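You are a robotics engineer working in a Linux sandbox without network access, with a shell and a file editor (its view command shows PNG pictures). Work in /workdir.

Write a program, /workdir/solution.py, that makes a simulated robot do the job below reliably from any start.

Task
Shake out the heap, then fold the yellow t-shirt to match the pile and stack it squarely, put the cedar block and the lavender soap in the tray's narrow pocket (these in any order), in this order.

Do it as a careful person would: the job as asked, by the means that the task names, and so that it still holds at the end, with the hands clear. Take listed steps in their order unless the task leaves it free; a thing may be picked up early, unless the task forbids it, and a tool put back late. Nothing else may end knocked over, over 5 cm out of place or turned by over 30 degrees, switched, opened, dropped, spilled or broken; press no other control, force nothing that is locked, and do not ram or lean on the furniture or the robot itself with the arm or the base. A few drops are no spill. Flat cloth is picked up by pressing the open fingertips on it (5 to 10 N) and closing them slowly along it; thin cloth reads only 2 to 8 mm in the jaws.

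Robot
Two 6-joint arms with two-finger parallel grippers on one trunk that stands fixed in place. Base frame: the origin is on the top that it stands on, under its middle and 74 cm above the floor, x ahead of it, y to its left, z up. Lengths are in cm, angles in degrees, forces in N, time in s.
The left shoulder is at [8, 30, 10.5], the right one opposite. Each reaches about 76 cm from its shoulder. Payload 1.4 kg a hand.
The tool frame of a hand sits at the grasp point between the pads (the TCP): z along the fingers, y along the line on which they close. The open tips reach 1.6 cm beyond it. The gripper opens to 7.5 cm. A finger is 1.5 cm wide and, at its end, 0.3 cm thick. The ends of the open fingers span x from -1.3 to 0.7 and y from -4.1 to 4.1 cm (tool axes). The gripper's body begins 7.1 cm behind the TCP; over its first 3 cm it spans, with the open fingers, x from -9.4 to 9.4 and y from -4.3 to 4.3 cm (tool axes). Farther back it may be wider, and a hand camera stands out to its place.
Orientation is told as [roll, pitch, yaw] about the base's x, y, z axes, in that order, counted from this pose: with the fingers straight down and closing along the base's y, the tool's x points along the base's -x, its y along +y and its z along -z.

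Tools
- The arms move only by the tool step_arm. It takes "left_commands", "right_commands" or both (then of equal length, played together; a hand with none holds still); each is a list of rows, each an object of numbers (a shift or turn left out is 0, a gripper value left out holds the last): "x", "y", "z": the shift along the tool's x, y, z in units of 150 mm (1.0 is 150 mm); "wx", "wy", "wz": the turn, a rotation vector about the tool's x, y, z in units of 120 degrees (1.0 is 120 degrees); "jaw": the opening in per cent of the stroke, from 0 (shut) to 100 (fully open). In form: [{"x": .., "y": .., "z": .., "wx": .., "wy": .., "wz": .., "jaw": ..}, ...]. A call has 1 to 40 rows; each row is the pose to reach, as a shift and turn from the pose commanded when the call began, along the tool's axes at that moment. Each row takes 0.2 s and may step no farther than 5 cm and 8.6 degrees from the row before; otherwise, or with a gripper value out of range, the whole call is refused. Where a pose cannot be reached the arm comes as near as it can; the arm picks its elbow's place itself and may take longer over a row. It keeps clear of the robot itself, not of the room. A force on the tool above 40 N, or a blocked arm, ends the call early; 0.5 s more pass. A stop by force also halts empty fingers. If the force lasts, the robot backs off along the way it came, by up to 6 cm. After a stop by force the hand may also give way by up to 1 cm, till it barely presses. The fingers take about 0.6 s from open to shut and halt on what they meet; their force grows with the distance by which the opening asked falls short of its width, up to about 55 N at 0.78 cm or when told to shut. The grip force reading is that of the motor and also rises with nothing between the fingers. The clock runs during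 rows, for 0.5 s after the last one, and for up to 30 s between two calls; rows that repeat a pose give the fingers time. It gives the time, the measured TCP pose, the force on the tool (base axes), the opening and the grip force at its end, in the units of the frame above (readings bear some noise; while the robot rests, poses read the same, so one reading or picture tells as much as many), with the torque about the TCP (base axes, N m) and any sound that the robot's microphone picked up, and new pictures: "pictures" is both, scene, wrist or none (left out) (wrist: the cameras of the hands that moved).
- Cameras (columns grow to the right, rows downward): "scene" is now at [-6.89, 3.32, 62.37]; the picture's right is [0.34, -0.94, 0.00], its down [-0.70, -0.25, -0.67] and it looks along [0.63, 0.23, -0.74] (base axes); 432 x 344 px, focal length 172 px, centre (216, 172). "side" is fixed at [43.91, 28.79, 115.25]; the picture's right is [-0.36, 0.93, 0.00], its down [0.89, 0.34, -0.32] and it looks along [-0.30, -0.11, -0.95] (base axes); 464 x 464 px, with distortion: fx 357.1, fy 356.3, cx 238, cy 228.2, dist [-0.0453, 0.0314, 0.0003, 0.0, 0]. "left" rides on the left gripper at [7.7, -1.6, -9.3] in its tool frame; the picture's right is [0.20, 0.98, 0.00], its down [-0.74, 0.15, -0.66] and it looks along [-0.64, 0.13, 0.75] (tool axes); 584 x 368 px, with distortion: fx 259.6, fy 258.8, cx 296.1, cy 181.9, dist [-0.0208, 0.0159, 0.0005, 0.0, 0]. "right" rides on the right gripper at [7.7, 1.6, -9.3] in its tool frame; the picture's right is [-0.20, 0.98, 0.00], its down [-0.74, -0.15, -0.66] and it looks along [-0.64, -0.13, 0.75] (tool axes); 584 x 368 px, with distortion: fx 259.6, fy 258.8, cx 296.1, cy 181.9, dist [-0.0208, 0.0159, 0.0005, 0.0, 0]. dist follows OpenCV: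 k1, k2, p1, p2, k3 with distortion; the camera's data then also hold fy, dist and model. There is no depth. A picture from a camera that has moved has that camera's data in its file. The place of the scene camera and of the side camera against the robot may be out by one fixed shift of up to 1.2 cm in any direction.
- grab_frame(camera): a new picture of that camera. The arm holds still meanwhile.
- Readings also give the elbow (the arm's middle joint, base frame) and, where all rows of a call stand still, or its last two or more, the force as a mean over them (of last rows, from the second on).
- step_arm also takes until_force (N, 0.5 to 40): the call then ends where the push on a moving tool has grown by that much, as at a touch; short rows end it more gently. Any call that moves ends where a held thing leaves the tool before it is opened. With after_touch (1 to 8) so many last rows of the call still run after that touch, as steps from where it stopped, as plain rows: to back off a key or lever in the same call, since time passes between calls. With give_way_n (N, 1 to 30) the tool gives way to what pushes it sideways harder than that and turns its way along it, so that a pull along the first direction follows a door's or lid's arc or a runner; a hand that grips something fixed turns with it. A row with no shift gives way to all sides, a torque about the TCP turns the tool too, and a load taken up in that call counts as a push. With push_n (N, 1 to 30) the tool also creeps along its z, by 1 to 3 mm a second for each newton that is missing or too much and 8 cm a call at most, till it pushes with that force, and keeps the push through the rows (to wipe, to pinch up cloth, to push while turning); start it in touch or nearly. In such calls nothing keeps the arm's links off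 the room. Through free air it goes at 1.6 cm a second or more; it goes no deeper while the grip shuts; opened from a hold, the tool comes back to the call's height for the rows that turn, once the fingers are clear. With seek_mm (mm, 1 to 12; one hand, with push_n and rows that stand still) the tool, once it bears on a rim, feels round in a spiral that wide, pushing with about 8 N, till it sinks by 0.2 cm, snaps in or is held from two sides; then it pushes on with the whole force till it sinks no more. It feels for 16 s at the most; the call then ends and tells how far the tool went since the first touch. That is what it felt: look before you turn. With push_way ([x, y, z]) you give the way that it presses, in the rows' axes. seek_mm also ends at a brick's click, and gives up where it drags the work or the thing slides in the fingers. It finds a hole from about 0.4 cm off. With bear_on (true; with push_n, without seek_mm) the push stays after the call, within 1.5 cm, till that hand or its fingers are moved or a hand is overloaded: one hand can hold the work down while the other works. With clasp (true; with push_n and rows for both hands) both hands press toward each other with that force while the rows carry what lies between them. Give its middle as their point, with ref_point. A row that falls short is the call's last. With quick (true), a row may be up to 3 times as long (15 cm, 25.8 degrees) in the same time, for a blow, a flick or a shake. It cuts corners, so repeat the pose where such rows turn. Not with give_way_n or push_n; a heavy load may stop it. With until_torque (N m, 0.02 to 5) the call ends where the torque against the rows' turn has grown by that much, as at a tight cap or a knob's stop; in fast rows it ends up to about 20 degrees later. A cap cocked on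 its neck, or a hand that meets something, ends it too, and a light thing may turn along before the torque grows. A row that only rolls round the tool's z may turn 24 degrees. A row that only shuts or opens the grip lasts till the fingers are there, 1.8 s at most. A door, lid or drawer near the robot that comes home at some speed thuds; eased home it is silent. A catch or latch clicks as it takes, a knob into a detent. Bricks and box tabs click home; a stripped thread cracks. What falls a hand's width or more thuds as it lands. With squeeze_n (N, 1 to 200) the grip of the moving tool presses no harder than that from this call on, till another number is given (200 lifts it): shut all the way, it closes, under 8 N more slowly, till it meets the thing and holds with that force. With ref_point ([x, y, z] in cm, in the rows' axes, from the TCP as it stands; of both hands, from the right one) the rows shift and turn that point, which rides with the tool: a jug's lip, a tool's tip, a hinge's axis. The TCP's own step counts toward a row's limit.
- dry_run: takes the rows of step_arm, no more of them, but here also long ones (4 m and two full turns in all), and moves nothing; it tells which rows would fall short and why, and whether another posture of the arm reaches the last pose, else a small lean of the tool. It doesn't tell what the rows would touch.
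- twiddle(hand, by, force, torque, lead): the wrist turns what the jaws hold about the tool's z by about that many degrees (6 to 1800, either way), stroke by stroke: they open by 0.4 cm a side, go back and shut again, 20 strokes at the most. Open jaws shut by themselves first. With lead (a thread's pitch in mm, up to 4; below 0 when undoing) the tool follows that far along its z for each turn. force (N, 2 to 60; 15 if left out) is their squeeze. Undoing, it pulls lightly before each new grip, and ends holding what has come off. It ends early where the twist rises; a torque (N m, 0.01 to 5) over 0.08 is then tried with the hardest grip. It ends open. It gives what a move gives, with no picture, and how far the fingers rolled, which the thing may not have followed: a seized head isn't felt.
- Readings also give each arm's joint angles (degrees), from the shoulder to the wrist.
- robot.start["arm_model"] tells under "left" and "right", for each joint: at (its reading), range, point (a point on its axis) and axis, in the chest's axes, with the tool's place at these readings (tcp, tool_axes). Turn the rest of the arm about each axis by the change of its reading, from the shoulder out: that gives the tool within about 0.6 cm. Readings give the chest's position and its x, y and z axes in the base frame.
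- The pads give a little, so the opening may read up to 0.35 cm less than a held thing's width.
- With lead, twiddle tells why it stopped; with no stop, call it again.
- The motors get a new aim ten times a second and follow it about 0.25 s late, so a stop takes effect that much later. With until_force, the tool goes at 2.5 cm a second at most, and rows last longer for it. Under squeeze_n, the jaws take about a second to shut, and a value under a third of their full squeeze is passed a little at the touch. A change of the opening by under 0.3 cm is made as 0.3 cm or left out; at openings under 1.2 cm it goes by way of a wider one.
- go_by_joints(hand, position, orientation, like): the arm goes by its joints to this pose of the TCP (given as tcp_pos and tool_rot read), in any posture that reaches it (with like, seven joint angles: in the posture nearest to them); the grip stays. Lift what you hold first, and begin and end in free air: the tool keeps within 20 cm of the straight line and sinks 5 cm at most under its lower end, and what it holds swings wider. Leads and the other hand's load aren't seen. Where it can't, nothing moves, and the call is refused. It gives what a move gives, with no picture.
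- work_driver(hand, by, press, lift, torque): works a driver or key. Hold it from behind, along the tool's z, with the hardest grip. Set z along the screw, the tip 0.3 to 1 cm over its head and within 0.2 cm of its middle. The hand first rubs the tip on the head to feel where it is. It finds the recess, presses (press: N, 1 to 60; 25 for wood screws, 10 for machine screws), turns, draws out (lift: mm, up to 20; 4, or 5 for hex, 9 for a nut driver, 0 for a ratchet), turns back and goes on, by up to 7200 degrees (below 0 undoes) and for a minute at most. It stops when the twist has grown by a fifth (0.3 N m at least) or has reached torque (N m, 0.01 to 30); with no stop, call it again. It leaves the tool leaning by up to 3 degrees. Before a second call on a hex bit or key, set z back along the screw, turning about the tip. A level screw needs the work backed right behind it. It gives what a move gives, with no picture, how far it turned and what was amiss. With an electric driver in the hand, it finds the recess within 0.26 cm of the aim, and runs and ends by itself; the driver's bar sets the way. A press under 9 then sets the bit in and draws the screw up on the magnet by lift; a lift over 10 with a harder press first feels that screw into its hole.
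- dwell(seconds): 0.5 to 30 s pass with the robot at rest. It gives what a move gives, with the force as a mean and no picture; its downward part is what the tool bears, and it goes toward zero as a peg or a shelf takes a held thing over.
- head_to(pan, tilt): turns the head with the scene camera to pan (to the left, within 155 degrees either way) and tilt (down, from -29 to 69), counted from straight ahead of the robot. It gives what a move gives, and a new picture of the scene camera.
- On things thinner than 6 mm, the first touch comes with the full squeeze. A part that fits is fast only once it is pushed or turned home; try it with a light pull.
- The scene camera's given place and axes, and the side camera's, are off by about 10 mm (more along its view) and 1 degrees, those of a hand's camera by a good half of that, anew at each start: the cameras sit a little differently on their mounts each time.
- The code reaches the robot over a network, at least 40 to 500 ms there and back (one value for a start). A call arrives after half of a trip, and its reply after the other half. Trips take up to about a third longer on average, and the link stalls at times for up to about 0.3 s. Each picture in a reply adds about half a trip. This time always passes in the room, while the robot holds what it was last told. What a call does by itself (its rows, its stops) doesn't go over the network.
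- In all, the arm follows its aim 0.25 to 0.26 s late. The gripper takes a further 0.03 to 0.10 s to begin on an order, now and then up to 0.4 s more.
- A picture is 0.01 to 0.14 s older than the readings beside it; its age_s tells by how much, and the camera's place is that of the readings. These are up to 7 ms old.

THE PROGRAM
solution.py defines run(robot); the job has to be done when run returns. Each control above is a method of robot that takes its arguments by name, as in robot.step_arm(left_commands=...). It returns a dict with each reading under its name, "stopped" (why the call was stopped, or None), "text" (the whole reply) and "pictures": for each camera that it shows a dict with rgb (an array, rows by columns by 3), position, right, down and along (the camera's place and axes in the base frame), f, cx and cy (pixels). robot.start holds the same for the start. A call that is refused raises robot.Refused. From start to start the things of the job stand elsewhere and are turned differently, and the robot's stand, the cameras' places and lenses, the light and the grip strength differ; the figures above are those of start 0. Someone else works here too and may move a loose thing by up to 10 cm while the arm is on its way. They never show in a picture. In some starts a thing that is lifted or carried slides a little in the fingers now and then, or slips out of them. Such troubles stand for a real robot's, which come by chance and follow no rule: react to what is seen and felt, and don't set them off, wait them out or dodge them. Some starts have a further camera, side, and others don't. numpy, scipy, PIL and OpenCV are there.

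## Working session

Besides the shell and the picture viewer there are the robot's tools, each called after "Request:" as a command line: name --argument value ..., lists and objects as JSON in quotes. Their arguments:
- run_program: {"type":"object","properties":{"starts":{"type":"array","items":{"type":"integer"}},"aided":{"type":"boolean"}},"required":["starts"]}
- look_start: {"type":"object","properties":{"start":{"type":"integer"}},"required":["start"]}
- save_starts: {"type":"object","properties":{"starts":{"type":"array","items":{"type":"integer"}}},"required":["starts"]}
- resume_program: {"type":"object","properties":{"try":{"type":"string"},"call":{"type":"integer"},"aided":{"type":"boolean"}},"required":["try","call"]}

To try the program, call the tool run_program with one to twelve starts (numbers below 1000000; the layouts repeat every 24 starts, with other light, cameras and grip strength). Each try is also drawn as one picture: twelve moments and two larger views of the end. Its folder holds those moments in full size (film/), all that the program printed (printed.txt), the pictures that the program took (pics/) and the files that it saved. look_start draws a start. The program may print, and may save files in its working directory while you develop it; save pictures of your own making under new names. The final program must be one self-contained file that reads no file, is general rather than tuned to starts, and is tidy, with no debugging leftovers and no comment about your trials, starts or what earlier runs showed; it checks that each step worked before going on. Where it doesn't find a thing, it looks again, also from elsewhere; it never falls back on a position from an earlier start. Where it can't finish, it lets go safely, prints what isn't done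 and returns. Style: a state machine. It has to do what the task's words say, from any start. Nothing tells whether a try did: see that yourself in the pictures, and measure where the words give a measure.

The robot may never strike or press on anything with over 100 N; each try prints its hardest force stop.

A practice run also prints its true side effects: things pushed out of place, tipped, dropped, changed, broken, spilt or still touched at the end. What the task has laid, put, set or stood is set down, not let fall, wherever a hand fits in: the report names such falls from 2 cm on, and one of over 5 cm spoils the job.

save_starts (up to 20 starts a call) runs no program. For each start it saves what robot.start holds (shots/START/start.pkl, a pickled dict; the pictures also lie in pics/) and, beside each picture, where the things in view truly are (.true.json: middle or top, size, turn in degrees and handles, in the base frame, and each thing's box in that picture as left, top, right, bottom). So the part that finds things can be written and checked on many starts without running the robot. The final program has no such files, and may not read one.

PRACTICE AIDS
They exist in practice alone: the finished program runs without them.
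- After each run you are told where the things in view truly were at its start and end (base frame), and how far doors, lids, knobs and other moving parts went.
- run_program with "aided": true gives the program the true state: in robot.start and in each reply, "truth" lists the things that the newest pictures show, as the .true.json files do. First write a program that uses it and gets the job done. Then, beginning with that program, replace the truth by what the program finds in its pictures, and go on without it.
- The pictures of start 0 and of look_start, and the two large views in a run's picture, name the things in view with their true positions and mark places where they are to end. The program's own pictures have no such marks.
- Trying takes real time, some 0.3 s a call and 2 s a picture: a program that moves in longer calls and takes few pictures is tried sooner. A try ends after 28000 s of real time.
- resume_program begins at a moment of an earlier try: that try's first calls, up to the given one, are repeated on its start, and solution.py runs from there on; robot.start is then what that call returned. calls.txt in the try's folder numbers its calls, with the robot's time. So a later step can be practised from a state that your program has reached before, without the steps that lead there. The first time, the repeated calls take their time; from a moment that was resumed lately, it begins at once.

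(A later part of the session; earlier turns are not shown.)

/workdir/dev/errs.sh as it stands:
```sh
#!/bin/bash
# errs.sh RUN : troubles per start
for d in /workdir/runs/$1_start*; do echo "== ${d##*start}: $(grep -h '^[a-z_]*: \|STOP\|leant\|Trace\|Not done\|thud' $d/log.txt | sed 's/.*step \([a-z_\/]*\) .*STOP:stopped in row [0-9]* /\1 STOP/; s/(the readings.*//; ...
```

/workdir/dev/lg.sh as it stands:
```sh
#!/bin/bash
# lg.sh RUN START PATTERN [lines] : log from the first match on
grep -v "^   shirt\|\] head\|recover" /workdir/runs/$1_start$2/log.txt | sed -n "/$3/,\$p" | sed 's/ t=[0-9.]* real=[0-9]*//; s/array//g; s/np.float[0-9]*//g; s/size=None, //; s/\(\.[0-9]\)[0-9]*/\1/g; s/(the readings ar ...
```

Request:
run_program --starts '[338,342,358,336,341,345,379,383,361,363,367,371]' --aided true

```text
start 338: the program ran to its end; ended at 399 s after 182 calls; force stops 0; side effects: none; picture: runs/041_start338/film.png
truly, at the start (base frame, cm): yellow t-shirt middle [13.9, 5.1, 3.2], its own corners (two of the hem, then the upper outer ends) [[21.8, 5.5, 0.1], [14.6, 4.7, 0.1], [9.0, 15.0, 0.1], [19.3, -2.7, 0.1]], the middle of its top edge [5.5, 7.4, 0.5], 20% lying open; cedar block middle [23.2, -14.5, 1.0], turned 89.0 degrees; tray's narrow pocket top [1.3, 63.0, 0.4], turned 90.0 degrees; lavender soap middle [13.6, -18.6, 1.0], turned 63.0 degrees; folded t-shirt middle [18.9, 63.2, 3.6], turned 91.0 degrees; folded t-shirt middle [18.1, 63.1, 1.5], turned 89.0 degrees; drawer tray middle [15.5, 63.0, 1.3], turned 90.0 degrees
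truly, at the end (base frame, cm): yellow t-shirt middle [20.2, 63.7, 6.0], its own corners (two of the hem, then the upper outer ends) [[14.5, 63.4, 5.3], [13.7, 70.5, 5.5], [17.1, 61.6, 6.7], [14.7, 67.5, 6.9]], the middle of its top edge [8.4, 65.7, 4.2], 29% lying open; cedar block middle [2.1, 67.6, 1.5], turned 89.0 degrees; tray's narrow pocket top [2.6, 63.8, 0.4], turned 88.0 degrees; lavender soap middle [1.9, 60.1, 1.5], turned -92.0 degrees

start 342: the program ran to its end; ended at 404 s after 150 calls; force stops 0; side effects: none; picture: runs/041_start342/film.png
truly, at the start (base frame, cm): yellow t-shirt middle [14.8, 3.4, 3.2], its own corners (two of the hem, then the upper outer ends) [[22.7, 3.4, 0.1], [15.4, 3.0, 0.1], [10.3, 13.5, 0.1], [19.9, -4.6, 0.1]], the middle of its top edge [6.5, 6.1, 0.5], 20% lying open; cedar block middle [26.1, -18.9, 1.0], turned 100.0 degrees; tray's narrow pocket top [8.4, 58.7, 0.4], turned 91.0 degrees; lavender soap middle [18.1, -24.0, 1.0], turned 90.0 degrees; folded t-shirt middle [26.0, 59.1, 3.6], turned 91.0 degrees; folded t-shirt middle [25.2, 58.9, 1.5], turned 90.0 degrees; drawer tray middle [22.6, 58.9, 1.3], turned 91.0 degrees
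truly, at the end (base frame, cm): yellow t-shirt middle [28.5, 57.9, 5.6], its own corners (two of the hem, then the upper outer ends) [[21.5, 56.6, 5.3], [20.3, 64.0, 5.6], [23.3, 62.4, 5.4], [22.3, 60.8, 6.2]], the middle of its top edge [16.3, 57.7, 4.8], 30% lying open; cedar block middle [9.6, 63.3, 1.5], turned -91.0 degrees; tray's narrow pocket top [9.6, 59.2, 0.4], turned 89.0 degrees; lavender soap middle [9.2, 55.8, 1.5], turned 89.0 degrees

start 358: the program ran to its end; ended at 399 s after 150 calls; force stops 0; side effects: none; picture: runs/041_start358/film.png
truly, at the start (base frame, cm): yellow t-shirt middle [29.7, 8.7, 3.2], its own corners (two of the hem, then the upper outer ends) [[37.5, 7.3, 0.1], [30.3, 8.2, 0.1], [27.1, 19.4, 0.1], [33.3, -0.1, 0.1]], the middle of its top edge [22.1, 12.8, 0.5], 20% lying open; cedar block middle [31.6, -18.8, 1.0], turned 108.0 degrees; tray's narrow pocket top [11.7, 64.2, 0.4], turned 88.0 degrees; lavender soap middle [23.7, -17.4, 1.0], turned 80.0 degrees; folded t-shirt middle [29.2, 63.7, 3.6], turned 88.0 degrees; folded t-shirt middle [28.5, 63.8, 1.5], turned 87.0 degrees; drawer tray middle [25.9, 63.6, 1.3], turned 88.0 degrees
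truly, at the end (base frame, cm): yellow t-shirt middle [30.8, 63.3, 5.9], its own corners (two of the hem, then the upper outer ends) [[23.9, 63.6, 5.2], [25.2, 71.6, 5.5], [27.9, 58.6, 5.5], [25.3, 69.6, 6.8]], the middle of its top edge [18.4, 66.4, 4.0], 29% lying open; cedar block middle [12.7, 68.0, 1.5], turned -95.0 degrees; tray's narrow pocket top [12.7, 64.5, 0.4], turned 85.0 degrees; lavender soap middle [12.1, 60.4, 1.5], turned 85.0 degrees

start 336: the program ran to its end; ended at 388 s after 173 calls; force stops 0; side effects: none; picture: runs/041_start336/film.png
truly, at the start (base frame, cm): yellow t-shirt middle [27.8, 14.9, 3.2], its own corners (two of the hem, then the upper outer ends) [[35.7, 15.4, 0.1], [28.5, 14.5, 0.1], [22.8, 24.7, 0.1], [33.3, 7.2, 0.1]], the middle of its top edge [19.4, 17.1, 0.5], 20% lying open; cedar block middle [36.3, -16.6, 1.0], turned 81.0 degrees; tray's narrow pocket top [16.3, 63.0, 0.4], turned 90.0 degrees; lavender soap middle [28.9, -13.7, 1.0], turned 62.0 degrees; folded t-shirt middle [33.9, 63.2, 3.6], turned 91.0 degrees; folded t-shirt middle [33.1, 63.1, 1.5], turned 89.0 degrees; drawer tray middle [30.5, 63.0, 1.3], turned 90.0 degrees
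truly, at the end (base frame, cm): yellow t-shirt middle [36.3, 63.4, 5.9], its own corners (two of the hem, then the upper outer ends) [[27.5, 62.7, 5.3], [27.2, 71.5, 5.3], [35.6, 57.9, 5.5], [32.2, 68.1, 6.4]], the middle of its top edge [25.7, 67.8, 4.9], 27% lying open; cedar block middle [17.9, 67.5, 1.5], turned 87.0 degrees; tray's narrow pocket top [17.9, 64.0, 0.4], turned 87.0 degrees; lavender soap middle [17.4, 59.7, 1.5], turned 87.0 degrees

start 341: the program ran to its end; ended at 349 s after 158 calls; force stops 0; side effects: none; picture: runs/041_start341/film.png
truly, at the start (base frame, cm): yellow t-shirt middle [22.5, 1.1, 3.2], its own corners (two of the hem, then the upper outer ends) [[30.4, 0.5, 0.1], [23.1, 0.7, 0.1], [18.8, 11.5, 0.1], [26.9, -7.2, 0.1]], the middle of its top edge [14.5, 4.4, 0.5], 21% lying open; cedar block middle [33.6, -22.3, 1.0], turned 118.0 degrees; tray's narrow pocket top [10.7, 58.2, 0.4], turned 91.0 degrees; lavender soap middle [22.1, -19.7, 1.0], turned 118.0 degrees; folded t-shirt middle [28.3, 58.6, 3.6], turned 91.0 degrees; folded t-shirt middle [27.5, 58.4, 1.5], turned 90.0 degrees; drawer tray middle [24.9, 58.4, 1.3], turned 91.0 degrees
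truly, at the end (base frame, cm): yellow t-shirt middle [30.0, 59.8, 5.9], its own corners (two of the hem, then the upper outer ends) [[25.3, 61.0, 5.2], [23.8, 67.5, 5.4], [26.7, 55.1, 6.1], [25.8, 66.5, 6.9]], the middle of its top edge [18.0, 62.4, 4.0], 27% lying open; cedar block middle [12.2, 62.9, 1.5], turned -94.0 degrees; tray's narrow pocket top [12.1, 59.3, 0.4], turned 87.0 degrees; lavender soap middle [11.8, 55.3, 1.5], turned -94.0 degrees

start 345: the program ran to its end; ended at 416 s after 152 calls; force stops 0; side effects: none; picture: runs/041_start345/film.png
truly, at the start (base frame, cm): yellow t-shirt middle [33.5, 8.4, 3.2], its own corners (two of the hem, then the upper outer ends) [[41.4, 7.8, 0.1], [34.1, 8.0, 0.1], [29.9, 18.8, 0.1], [37.9, 0.1, 0.1]], the middle of its top edge [25.5, 11.8, 0.5], 21% lying open; cedar block middle [39.7, -13.0, 1.0], turned 90.0 degrees; tray's narrow pocket top [16.3, 63.0, 0.4], turned 90.0 degrees; lavender soap middle [27.1, -13.1, 1.0], turned 85.0 degrees; folded t-shirt middle [33.9, 63.2, 3.6], turned 91.0 degrees; folded t-shirt middle [33.1, 63.1, 1.5], turned 89.0 degrees; drawer tray middle [30.5, 63.0, 1.3], turned 90.0 degrees
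truly, at the end (base frame, cm): yellow t-shirt middle [36.5, 63.6, 5.9], its own corners (two of the hem, then the upper outer ends) [[28.6, 61.9, 5.3], [27.0, 70.8, 5.4], [32.9, 59.4, 6.1], [32.8, 68.5, 6.4]], the middle of its top edge [24.8, 66.4, 4.8], 28% lying open; cedar block middle [18.0, 67.6, 1.5], turned 86.0 degrees; tray's narrow pocket top [17.8, 64.0, 0.4], turned 87.0 degrees; lavender soap middle [17.3, 60.1, 1.5], turned 86.0 degrees

start 379: the program ran to its end; ended at 428 s after 218 calls; force stops 3, the hardest at 40 N; side effects: none; picture: runs/041_start379/film.png
truly, at the start (base frame, cm): yellow t-shirt middle [18.6, 9.1, 3.2], its own corners (two of the hem, then the upper outer ends) [[26.3, 11.1, 0.1], [19.3, 8.9, 0.1], [11.8, 17.8, 0.1], [25.5, 2.7, 0.1]], the middle of its top edge [9.9, 9.7, 0.5], 21% lying open; cedar block middle [22.8, -15.7, 1.0], turned 73.0 degrees; tray's narrow pocket top [1.3, 63.0, 0.4], turned 90.0 degrees; lavender soap middle [14.6, -17.6, 1.0], turned 84.0 degrees; folded t-shirt middle [18.9, 63.2, 3.6], turned 91.0 degrees; folded t-shirt middle [18.1, 63.1, 1.5], turned 89.0 degrees; drawer tray middle [15.5, 63.0, 1.3], turned 90.0 degrees
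truly, at the end (base frame, cm): yellow t-shirt middle [23.1, -6.0, 1.2], its own corners (two of the hem, then the upper outer ends) [[27.7, -13.1, 1.4], [34.3, -8.9, 0.3], [33.0, -4.7, 0.1], [28.3, -8.8, 0.9]], the middle of its top edge [28.9, -16.7, 0.2], 28% lying open; cedar block middle [2.3, 68.2, 1.5], turned 86.0 degrees; tray's narrow pocket top [2.8, 64.6, 0.4], turned 86.0 degrees; lavender soap middle [2.5, 60.4, 1.5], turned -95.0 degrees

start 383: the program ran to its end; ended at 343 s after 149 calls; force stops 0; side effects: none; picture: runs/041_start383/film.png
truly, at the start (base frame, cm): yellow t-shirt middle [20.8, 2.1, 3.2], its own corners (two of the hem, then the upper outer ends) [[28.2, -0.8, 0.1], [21.3, 1.5, 0.1], [20.5, 13.1, 0.1], [22.6, -7.2, 0.1]], the middle of its top edge [14.2, 7.7, 0.5], 21% lying open; cedar block middle [32.9, -22.5, 1.0], turned 86.0 degrees; tray's narrow pocket top [11.9, 58.0, 0.4], turned 91.0 degrees; lavender soap middle [23.5, -23.9, 1.0], turned 79.0 degrees; folded t-shirt middle [29.5, 58.6, 3.6], turned 92.0 degrees; folded t-shirt middle [28.6, 58.4, 1.5], turned 91.0 degrees; drawer tray middle [26.1, 58.3, 1.3], turned 91.0 degrees
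truly, at the end (base frame, cm): yellow t-shirt middle [31.1, 58.3, 5.8], its own corners (two of the hem, then the upper outer ends) [[24.2, 56.8, 5.3], [25.8, 69.5, 6.0], [28.1, 53.5, 6.1], [25.9, 64.2, 6.0]], the middle of its top edge [18.5, 59.2, 3.9], 31% lying open; cedar block middle [12.5, 62.0, 1.5], turned 89.0 degrees; tray's narrow pocket top [12.9, 58.3, 0.4], turned 90.0 degrees; lavender soap middle [12.3, 54.2, 1.5], turned 90.0 degrees

start 361: the program ran to its end; ended at 342 s after 149 calls; force stops 0; side effects: none; picture: runs/041_start361/film.png
truly, at the start (base frame, cm): yellow t-shirt middle [36.9, 11.7, 3.2], its own corners (two of the hem, then the upper outer ends) [[44.7, 10.2, 0.1], [37.5, 11.2, 0.1], [34.5, 22.4, 0.1], [40.4, 2.9, 0.1]], the middle of its top edge [29.3, 15.9, 0.5], 20% lying open; cedar block middle [36.6, -17.8, 1.0], turned 92.0 degrees; tray's narrow pocket top [16.3, 63.0, 0.4], turned 90.0 degrees; lavender soap middle [26.5, -16.6, 1.0], turned 67.0 degrees; folded t-shirt middle [33.9, 63.2, 3.6], turned 91.0 degrees; folded t-shirt middle [33.1, 63.1, 1.5], turned 89.0 degrees; drawer tray middle [30.5, 63.0, 1.3], turned 90.0 degrees
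truly, at the end (base frame, cm): yellow t-shirt middle [35.9, 62.8, 5.9], its own corners (two of the hem, then the upper outer ends) [[28.5, 62.9, 5.3], [28.7, 69.6, 5.3], [32.9, 59.3, 5.8], [29.9, 68.0, 6.6]], the middle of its top edge [24.1, 64.1, 4.8], 29% lying open; cedar block middle [17.3, 67.4, 1.5], turned 87.0 degrees; tray's narrow pocket top [17.5, 63.4, 0.4], turned 88.0 degrees; lavender soap middle [16.9, 59.6, 1.5], turned 89.0 degrees

start 363: the program ran to its end; ended at 341 s after 148 calls; force stops 0; side effects: none; picture: runs/041_start363/film.png
truly, at the start (base frame, cm): yellow t-shirt middle [37.3, 10.1, 3.2], its own corners (two of the hem, then the upper outer ends) [[45.1, 11.1, 0.1], [38.0, 9.7, 0.1], [31.6, 19.5, 0.1], [43.3, 2.8, 0.1]], the middle of its top edge [28.7, 11.7, 0.5], 20% lying open; cedar block middle [38.6, -17.5, 1.0], turned 89.0 degrees; tray's narrow pocket top [13.2, 63.1, 0.4], turned 92.0 degrees; lavender soap middle [28.6, -15.5, 1.0], turned 103.0 degrees; folded t-shirt middle [30.7, 64.0, 3.6], turned 93.0 degrees; folded t-shirt middle [29.7, 63.7, 1.5], turned 91.0 degrees; drawer tray middle [27.4, 63.6, 1.3], turned 92.0 degrees
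truly, at the end (base frame, cm): yellow t-shirt middle [33.8, 63.7, 5.9], its own corners (two of the hem, then the upper outer ends) [[26.2, 63.8, 5.5], [27.4, 70.5, 5.4], [30.0, 59.7, 5.6], [28.1, 66.8, 6.8]], the middle of its top edge [22.1, 63.4, 4.8], 29% lying open; cedar block middle [14.5, 67.3, 1.5], turned 91.0 degrees; tray's narrow pocket top [14.3, 63.5, 0.4], turned 90.0 degrees; lavender soap middle [14.3, 59.6, 1.5], turned -91.0 degrees

start 367: the program ran to its end; ended at 373 s after 187 calls; force stops 0; side effects: none; picture: runs/041_start367/film.png
truly, at the start (base frame, cm): yellow t-shirt middle [19.6, 3.9, 3.2], its own corners (two of the hem, then the upper outer ends) [[27.5, 3.1, 0.1], [20.3, 3.5, 0.1], [16.4, 14.5, 0.1], [23.8, -4.6, 0.1]], the middle of its top edge [11.8, 7.6, 0.5], 21% lying open; cedar block middle [34.1, -22.0, 1.0], turned 88.0 degrees; tray's narrow pocket top [11.3, 58.0, 0.4], turned 90.0 degrees; lavender soap middle [20.8, -22.2, 1.0], turned 81.0 degrees; folded t-shirt middle [28.9, 58.2, 3.6], turned 91.0 degrees; folded t-shirt middle [28.1, 58.1, 1.5], turned 89.0 degrees; drawer tray middle [25.5, 58.0, 1.3], turned 90.0 degrees
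truly, at the end (base frame, cm): yellow t-shirt middle [26.1, -5.1, 0.8], its own corners (two of the hem, then the upper outer ends) [[26.5, 15.7, 0.7], [29.0, 15.8, 1.0], [23.0, -15.8, 2.1], [30.2, -17.4, 1.2]], the middle of its top edge [24.8, -24.3, 0.2], 51% lying open; cedar block middle [10.1, 62.0, 1.5], turned 90.0 degrees; tray's narrow pocket top [11.3, 58.0, 0.4], turned 90.0 degrees; lavender soap middle [10.4, 54.3, 1.5], turned 89.0 degrees

start 371: the program ran to its end; ended at 379 s after 149 calls; force stops 0; side effects: none; picture: runs/041_start371/film.png
truly, at the start (base frame, cm): yellow t-shirt middle [34.6, -2.6, 3.2], its own corners (two of the hem, then the upper outer ends) [[42.2, -0.5, 0.1], [35.3, -2.8, 0.1], [27.7, 6.0, 0.1], [41.6, -8.9, 0.1]], the middle of its top edge [25.9, -2.1, 0.5], 20% lying open; cedar block middle [37.1, -24.0, 1.0], turned 81.0 degrees; tray's narrow pocket top [16.5, 53.6, 0.4], turned 90.0 degrees; lavender soap middle [29.6, -27.1, 1.0], turned 92.0 degrees; folded t-shirt middle [34.0, 54.0, 3.6], turned 91.0 degrees; folded t-shirt middle [33.3, 53.8, 1.5], turned 90.0 degrees; drawer tray middle [30.7, 53.7, 1.3], turned 90.0 degrees
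truly, at the end (base frame, cm): yellow t-shirt middle [35.3, 53.1, 5.9], its own corners (two of the hem, then the upper outer ends) [[29.8, 51.8, 5.3], [29.4, 60.4, 5.2], [31.7, 49.0, 6.2], [29.2, 58.4, 5.7]], the middle of its top edge [22.8, 53.3, 3.6], 29% lying open; cedar block middle [17.5, 57.2, 1.5], turned 89.0 degrees; tray's narrow pocket top [17.4, 53.3, 0.4], turned 89.0 degrees; lavender soap middle [16.9, 49.6, 1.5], turned 88.0 degrees
```

```bash
cd /workdir/dev; ./errs.sh 041; rm -f ../out/a.png; python3 final.py 041 338 342 358 336 341 345 383 361 363 371; grep -h "^square\|^spread" ../runs/041_start*/log.txt | sed 's/array//g; s/  */ /g'
```

```text
== 336: clear_area: the fingers missed the soap|draw_in: the fingers caught too little cloth|
== 338: take_left_sleeve/pinch STOP(left hand): the arm was blocked (arm near the robot's body)|take_left_sleeve: the hands did not get to the shirt|
== 341: 
== 342: 
== 345: 
== 358: 
== 361: 
== 363: 
== 367: take_left_sleeve: the fingers caught too little cloth|4 fold_half: the fingers caught too little cloth|hand_over: the fingers missed the block|stow/bring STOP(left hand): the held thing left the tool|stow: a thing slipped from the left hand|Not done: the shirt is not in its place.|
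== 371: 
== 379: take_left_sleeve/pinch STOP(left hand): the arm was blocked (hand on something outside)|take_left_sleeve: the hands did not get to the shirt|fold_far: the fingers caught too little cloth|draw_up/take_fold/pinch STOP(left hand): the force on the tool passed its limit at 40 N |draw_up: the fingers caught too little cloth|draw_up/take_fold/pinch STOP(left hand): the force on the tool passed its limit at 40 N |draw_up: the hands did not get to the shirt|draw_up/take_fold/pinch STOP(left hand): the force on the tool passed its limit at 40 N |2 draw_up: the fingers caught too little cloth|Not done: the shirt is not in its place.|
== 383: 
338 collar+0.8 fold-0.5 R+0.2 L+1.3 23.2x20.4 f0.89 tray [18.  64.1] -2.5 was [15.5, 63.0] 0.0
342 collar+0.2 fold-0.3 R+1.8 L-0.6 22.8x20.1 f0.91 tray [24.2 59.4] -1.0 was [22.6, 58.9] 1.0
358 collar+1.2 fold+0.4 R-0.5 L+0.4 24.5x18.8 f0.92 tray [26.7 62.8] -5.0 was [25.9, 63.6] -2.0
336 collar+0.2 fold-0.4 R-0.5 L+1.6 22.7x19.9 f0.83 tray [32.3 63.2] -3.5 was [30.5, 63.0] 0.0
341 collar+0.8 fold-0.5 R-1.2 L+1.5 23.2x19.2 f0.84 tray [27.5 58.7] -3.0 was [24.9, 58.4] 1.0
345 collar+0.1 fold-0.1 R-0.4 L+1.4 22.8x20.0 f0.91 tray [31.1 64.1] -3.0 was [30.5, 63.0] 0.0
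383 collar+0.8 fold-0.2 R+0.2 L+1.2 23.5x20.2 f0.91 tray [26.9 57.4] -0.5 was [26.1, 58.3] 1.0
361 collar-0.1 fold-0.2 R-0.1 L+0.6 22.6x19.5 f0.93 tray [31.8 62.4] -2.0 was [30.5, 63.0] 0.0
363 collar-0.5 fold+0.8 R-0.2 L+0.5 23.2x19.2 f0.93 tray [28.6 62.5] -0.5 was [27.4, 63.6] 2.0
371 collar+1.3 fold-0.2 R+0.3 L-0.2 23.9x19.0 f0.93 tray [32.1 52.3] -0.5 was [30.7, 53.7] 0.0
spread 18.0 41.5 -19.779307171559594 52.75 45.5
square [-11.6 11.3] [-9.4 10.6] [([-9.2, 11.1]), ([-9.1, 9.4]), ([-9.7, 7.9])] [([-11.5, 9.2]), ([-11.1, 10.6]), ([-9.2, 11.5])]
spread 12.0 34.75 -17.962105218412667 38.25 38.25
spread 12.0 34.75 -17.962105218412667 38.25 38.25
square [-11.6 10.8] [-10. 10.2] [([-9., 10.]), ([-9.9, 10.3]), ([-10.2, 8.9])] [([-11.9, 9.6]), ([-11.2, 10.3]), ([-10.9, 11.1])]
spread 18.0 41.5 -18.61194164987122 48.25 45.25
square [-11.9 11.4] [-8.8 10.6] [([-6.7, 10.6]), ([-8. , 10.3]), ([-9. , 9.1])] [([-12.1, 9.5]), ([-11.3, 10. ]), ([-10.5, 11.5])]
spread 16.017272280677595 36.25 -17.69380055335823 43.5 43.5
square [-11.4 11.6] [-12.3 8.6] [([-12.7, 8.8]), ([-11.8, 8.5]), ([-11.3, 8.5])] [([-11.6, 10.9]), ([-10.4, 11.1]), ([-9.3, 11.9])]
spread 18.0 41.25 -19.71956763151256 53.0 45.5
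square [-10.8 11.3] [-9.7 10.7] [([-8.5, 10.9]), ([-9.4, 10.3]), ([-8.7, 9.3])] [([-10.2, 11.5]), ([-10.6, 10.9]), ([-10.3, 11.2])]
spread 18.0 41.0 -18.641259446717314 48.0 45.25
square [-11.7 11.5] [-9.1 9.8] [([-8.6, 10. ]), ([-8.9, 9.6]), ([-9.3, 8.9])] [([-11.7, 10.3]), ([-11.3, 10.6]), ([-11.4, 11.6])]
spread 18.0 41.0 -18.30171510155958 53.5 45.5
square [-11.2 11.7] [-9.8 10.1] [([-9.6, 10.2]), ([-9.6, 9.9]), ([-10. , 8.8])] [([-11.5, 10.5]), ([-10.6, 11.1]), ([-10.7, 11.7])]
spread 18.0 40.25 -18.538493586527274 53.25 45.25
square [-10.2 12.4] [-10.4 9.3] [([-10.5, 8.8]), ([-9.9, 9.4]), ([-10.6, 9.1])] [([-10.6, 11.6]), ([-9.6, 12.4]), ([-9.4, 12.5])]
spread 18.0 41.25 -18.062504946631066 48.0 45.25
spread 18.0 40.25 -17.173714143881597 53.0 45.5
square [-12.3 11.1] [-10.7 9.4] [([-9.9, 9.4]), ([-10.8, 9.3]), ([-10. , 9.1])] [([-12.5, 10.5]), ([-11.7, 10.4]), ([-11.7, 11.3])]
spread 12.0 33.25 -18.16328208621438 38.25 38.25
spread 12.0 33.5 -18.41328208621438 38.25 38.25
spread 18.0 42.0 -18.908416845305965 48.25 45.75
square [-11.7 11.5] [-10.4 10.5] [([-9.9, 9.9]), ([-10.4, 10.3]), ([-10.5, 8.8])] [([-11.9, 10.5]), ([-11.4, 10.9]), ([-11.3, 11.7])]
```

View /workdir/out/a.png

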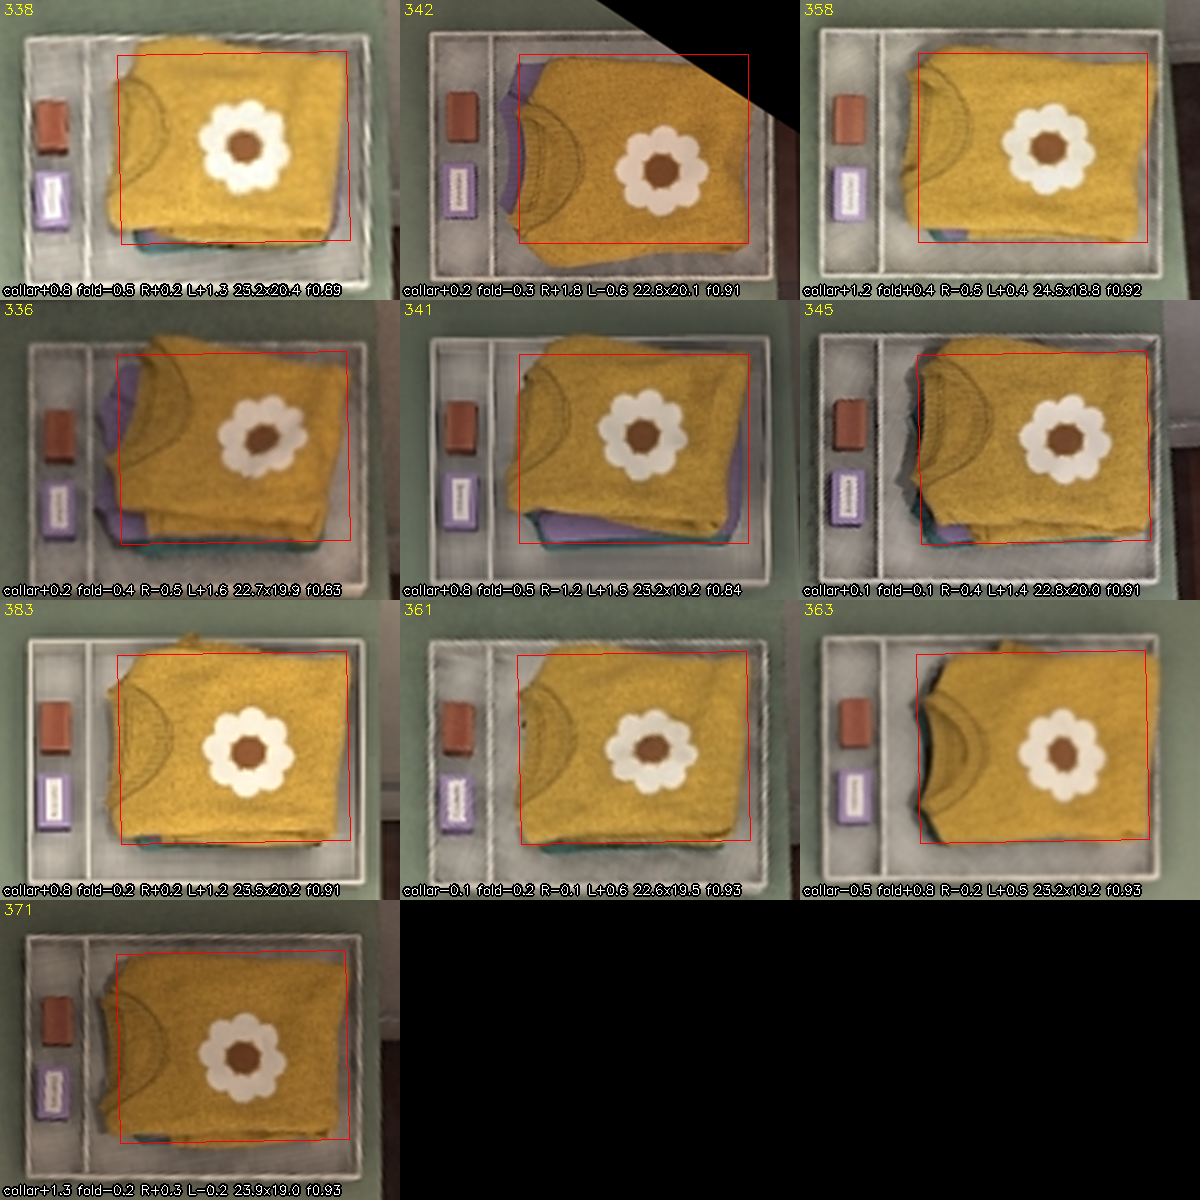

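```bash
cd /workdir/dev; rm -f ../out/a.png; S=4.2 X=8,50 Y=-28,26 python3 states.py 041 spread,draw_in,fold_far:0,draw_out,fold_half,draw_up 336 341 338 367 379; W=330 ./lg.sh 041 367 "^half" 9; echo; W=330 ./lg.sh 041 379 "^mid" 9
```

```text
half -26.8 15.0 -0.0 {'left': ([33.5, 14.7]), 'right': ([18.5 , 14.0])} {'left': ([ 34.1, -20.7]), 'right': ([ 19.1, -20.5])}
[71] step fold_half/pinch | r [17.4,15.0,2.8] [1,-28,17] F[-1,0,5] o0.0 g38
fold_half: the fingers caught too little cloth
half -26.8 15.0 -0.1 {'left': ([33.5, 14.7 ]), 'right': ([18.5 , 14.2])} {'left': ([ 34.1 , -20.7]), 'right': ([ 19.1 , -20.8])}
[82] step fold_half/pinch | r [17.8,15.1,2.8] [0,-29,17] F[1,1,7] o0.0 g38
fold_half: the fingers caught too little cloth
half -25.4 16.3 -0.1 {'left': ([33.4 , 15.5]), 'right': ([18.4 , 15.2])} {'left': ([ 33.5, -19.6 ]), 'right': ([ 18.5, -19.4])}
[93] step fold_half/pinch | r [17.6,16.3,2.8] [1,-29,16] F[0,2,7] o0.0 g38
fold_half: the fingers caught too little cloth

mid [15.5 62.5 0. ] [ 27.6 18.8 -91. ] [3.1 0.5]
fold [36.0 -4.3] [19.4 -4.8 ] -3.0 21.5
[113] step draw_up/take_fold/pinch STOP:stopped in row 18 (left hand): the force on the tool passed its limit at 40 N | l [37.5,-6.9,2.3] [-18,19,5] F[1,-1,3] o1.9 g0 | r [18.1,-3.3,3.0] [-13,-24,25] F[0,0,1] o0.1 g52
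[114] step draw_up/take_fold/pinch | l [37.0,-6.4,3.5] [-17,20,5] F[-4,3,-2] o0.0 g40
draw_up: the fingers caught too little cloth
 gap 1.1 row 4 own 3.4 row 0 of 5
 gap 1.1 row 0 own 3.4 row 0 of 5
 gap 1.5 row 0 own 3.4 row 0 of 1
 gap -4.5 row 2 own 3.4 row 0 of 5
```

View /workdir/out/a.png

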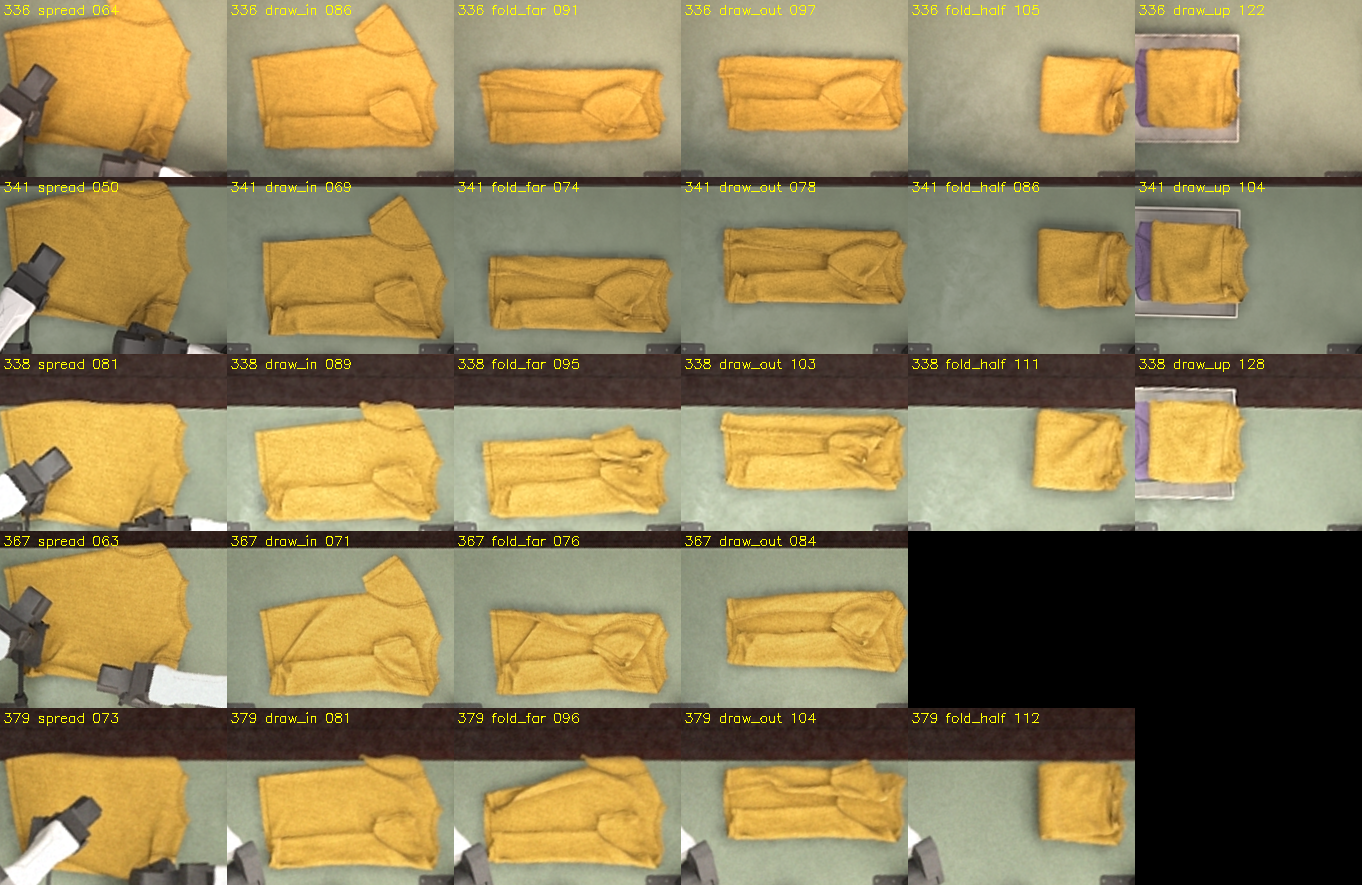

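```bash
cd /workdir/dev; for s in 336 341 338 358 345 383 361 363 371 342; do echo "== $s"; grep -h "^fold \|take_fold/pinch\|stack/follow\|^near" ../runs/041_start$s/log.txt | sed 's/ t=[0-9.]* real=[0-9]*//; s/array//g; s/\(\.[0-9]\)[0-9]*/\1/g; s/  */ /g; s/^\[[0-9]*\] step //; s/take_fold.pinch//; s/follow.carry//' ; done; grep "^far\|^drag" ../runs/041_start367/log.txt | sed 's/array//g; s/\(\.[0-9]\)[0-9]*/\1/g; s/  */ /g' | cut -c1-200
```

```text
== 336
fold [35.7 -6.7 ] [20.5 -5.7] -3.5 21.9
draw_up/ | l [35.9,-8.9,2.4] [-20,19,2] F[-2,3,5] o0.3 g56 | r [20.8,-6.9,2.3] [-13,-25,23] F[-2,-1,13] o0.4 g55
near [ 27.7 -3.7 -91. ] [28.3 -7.1]
fold [34.9 -0.5] [20.4 -0.5] -0.8 21.0
stack/ | l [36.2,-2.7,6.2] [-16,20,6] F[1,0,4] o0.3 g54 | r [19.8,-1.6,6.5] [-11,-24,25] F[-3,-2,9] o0.1 g55
stack/ | l [34.4,-16.6,10.6] [-32,-10,-20] F[-2,3,0] o0.3 g55 | r [20.4,-16.0,8.8] [5,-12,-8] F[1,2,0] o0.1 g55
== 341
fold [35.4 -4.8] [20.1 -5.0] -2.1 22.0
draw_up/ | l [36.3,-5.4,2.1] [-13,23,7] F[-2,1,3] o0.4 g57 | r [20.8,-6.5,2.1] [-12,-25,26] F[-1,-1,10] o0.3 g57
near [ 27.8 -3.8 -92. ] [28.4 -7.1]
fold [35.4 -1.3] [20.1 -1.0] -2.7 21.2
stack/ | l [36.1,-1.8,6.8] [-16,21,6] F[0,1,5] o0.4 g57 | r [20.3,-2.7,6.6] [-11,-25,25] F[-3,-1,12] o0.1 g56
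stack/ | l [35.4,-14.4,9.4] [-31,-8,-19] F[-6,7,-3] o0.4 g57 | r [20.2,-16.3,9.0] [5,-12,-7] F[-1,2,1] o0.1 g57
== 338
fold [35.3 -4.9] [19.5 -3.6] -4.6 21.7
draw_up/ | l [35.8,-5.0,2.4] [-12,24,9] F[-1,1,3] o0.4 g54 | r [19.5,-4.9,1.9] [-12,-24,19] F[-1,-1,11] o0.4 g55
near [ 27.4 -3.9 -92.5 ] [27.9 -7.1]
fold [34.8 -2.4] [20.5 -1.6] -3.3 20.2
stack/ | l [35.8,-2.8,7.2] [-15,23,10] F[0,1,4] o0.4 g55 | r [20.1,-3.1,6.5] [-12,-24,21] F[-1,-1,13] o0.4 g55
stack/ | l [34.2,-14.5,9.7] [-30,-6,-18] F[-5,5,-2] o0.4 g55 | r [19.6,-15.2,8.9] [5,-11,-12] F[1,2,2] o0.3 g55
== 358
fold [35.9 -4.3] [20.7 -3.8 ] -2.0 21.7
draw_up/ | l [36.3,-5.0,2.3] [-12,24,10] F[-5,4,2] o0.5 g53 | r [20.6,-5.2,2.0] [-12,-25,23] F[-1,-1,12] o0.3 g54
near [ 27.6 -3.5 -91. ] [28.2 -6.7]
fold [35.3 -1.3] [20.7 -1.6] -2.4 20.4
stack/ | l [35.9,-2.3,6.8] [-14,23,9] F[-4,3,3] o0.4 g53 | r [20.0,-3.2,6.6] [-12,-24,23] F[-3,-1,12] o0.2 g53
stack/ | l [34.8,-14.8,10.0] [-30,-7,-17] F[-6,6,-2] o0.4 g53 | r [19.9,-15.4,8.9] [5,-12,-8] F[0,2,1] o0.2 g53
== 345
fold [36.0 -5.4] [21.1 -4.1] -3.9 20.5
draw_up/ | l [36.4,-6.3,2.1] [-17,19,0] F[-2,2,3] o0.4 g60 | r [21.9,-6.0,2.3] [-13,-26,21] F[-1,-2,12] o0.7 g16
draw_up/ | r [21.6,-6.0,2.7] [-12,-24,20] F[-1,-2,1] o0.7 g15
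near [ 27.9 -3.5 -91.5 ] [28.3 -6.8]
fold [35.3 -1.7] [21.0 -0.6 ] -4.6 20.2
stack/ | l [35.9,-2.7,6.6] [-18,18,-1] F[2,1,5] o0.4 g59 | r [20.7,-2.8,6.9] [-12,-24,21] F[-2,-1,14] o0.4 g59
stack/ | l [34.9,-15.6,9.9] [-32,-10,-23] F[2,-2,1] o0.4 g59 | r [20.8,-16.0,8.6] [5,-12,-10] F[0,2,1] o0.3 g59
== 383
fold [36.5 -5.1] [20.5 -4.3] -2.5 22.2
draw_up/ | l [37.3,-5.1,2.7] [-16,20,4] F[-2,2,4] o0.4 g58 | r [20.8,-6.4,2.0] [-12,-25,22] F[-2,-1,13] o0.3 g58
near [ 27.6 -4.3 -92.5 ] [28.0 -7.6]
fold [36.0 -1.9] [20.4 -1.3 ] -4.7 21.5
stack/ | l [36.7,-2.5,7.0] [-18,19,2] F[-2,2,2] o0.4 g58 | r [20.4,-3.3,6.8] [-12,-24,19] F[-2,-1,12] o0.3 g58
stack/ | l [35.0,-15.0,9.6] [-31,-9,-22] F[-3,5,-1] o0.4 g58 | r [19.7,-16.6,8.8] [5,-12,-12] F[1,2,0] o0.3 g58
== 361
fold [35.7 -4.7] [20.3 -4.2] -4.5 20.8
draw_up/ | l [36.1,-5.4,2.5] [-14,22,5] F[-3,4,2] o0.5 g51 | r [21.0,-5.7,2.1] [-12,-25,18] F[0,-2,11] o0.4 g51
near [ 27.8 -3.9 -91.5 ] [28.2 -7.3]
fold [35.4 -1.0] [20.7 -1.5] -1.9 21.1
stack/ | l [36.2,-1.8,6.8] [-15,22,8] F[2,0,5] o0.5 g51 | r [21.2,-3.3,6.7] [-13,-25,21] F[-1,0,10] o0.3 g51
stack/ | l [34.7,-15.1,9.9] [-30,-8,-19] F[-4,5,-2] o0.5 g51 | r [20.8,-16.6,8.5] [5,-12,-12] F[0,1,1] o0.3 g51
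== 363
fold [35.4 -4.2] [19.6 -3.5] -3.1 20.8
draw_up/ | l [36.1,-4.4,2.4] [-15,21,1] F[-2,2,4] o0.4 g54 | r [19.2,-4.0,2.6] [-13,-24,24] F[0,0,12] o0.5 g53
near [ 27.4 -3.8 -92. ] [28.2 -7.1]
fold [36.1 -1.5] [20.4 -0.9] -4.5 20.5
stack/ | l [36.9,-2.1,7.0] [-19,17,-1] F[1,0,6] o0.4 g53 | r [19.9,-1.6,7.2] [-13,-24,22] F[-1,0,12] o0.5 g52
stack/ | l [35.5,-14.5,9.5] [-32,-10,-24] F[-2,2,1] o0.4 g53 | r [19.9,-15.2,9.1] [5,-12,-8] F[0,2,2] o0.5 g53
== 371
fold [36.1 -4.9] [20.9 -4.1] -3.5 21.9
draw_up/ | l [36.9,-4.6,2.7] [-14,22,6] F[-4,2,4] o0.4 g51 | r [21.4,-5.0,2.4] [-11,-25,24] F[-1,0,12] o0.3 g51
near [ 27.6 -4.4 -93. ] [27.9 -7.8]
fold [35.7 -1.6 ] [20.8 -1.4] -1.7 20.2
stack/ | l [36.7,-1.5,7.3] [-16,21,7] F[-1,3,6] o0.4 g50 | r [21.2,-2.8,7.0] [-12,-25,26] F[-2,0,12] o0.3 g51
stack/ | l [34.6,-14.8,9.7] [-31,-8,-21] F[0,1,0] o0.4 g51 | r [20.2,-16.6,8.6] [5,-12,-8] F[0,3,1] o0.2 g51
== 342
fold [35.2 -4.9] [19.8 -3.7] -3.9 21.5
draw_up/ | l [35.8,-5.2,2.7] [-15,22,3] F[4,1,6] o0.3 g56 | r [19.9,-5.1,2.4] [-13,-25,22] F[-1,-2,12] o0.5 g56
near [ 27.4 -4.4 -92. ] [27.9 -7.8 ]
fold [36.7 -3.2] [20.3 -1.6 ] -4.6 20.2
stack/ | l [37.4,-3.2,6.6] [-19,17,1] F[-3,2,1] o0.2 g56 | r [19.9,-3.0,7.0] [-12,-24,21] F[-2,-2,14] o0.5 g56
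stack/ | l [35.4,-15.4,9.6] [-32,-10,-22] F[-6,6,-2] o0.2 g56 | r [19.3,-16.2,8.9] [5,-12,-9] F[1,2,2] o0.4 g56
drag {'left': ([22.6, 20.6, 0.7 , 6.3, 0. ,
far left [31.5 18.3] 1.9
far right [ 44.4 -14.0] 13.4
far left [31.5 17.7] 2.0
far left [27.7 18.0] -2.9
far right [ 31.2 -14.4] 0.5
drag {'left': ([27.8, 16.9 , 0.7 , 2.1, 0. ,
```

```bash
cd /workdir/dev; rm -f ../out/a.png; S=7 X=12,44 Y=-24,10 Z=5.5 N=6 python3 states.py 041 shift_tray,stack 336 341 338 358 345 342 361 363 371
```

```text
(no output)
```

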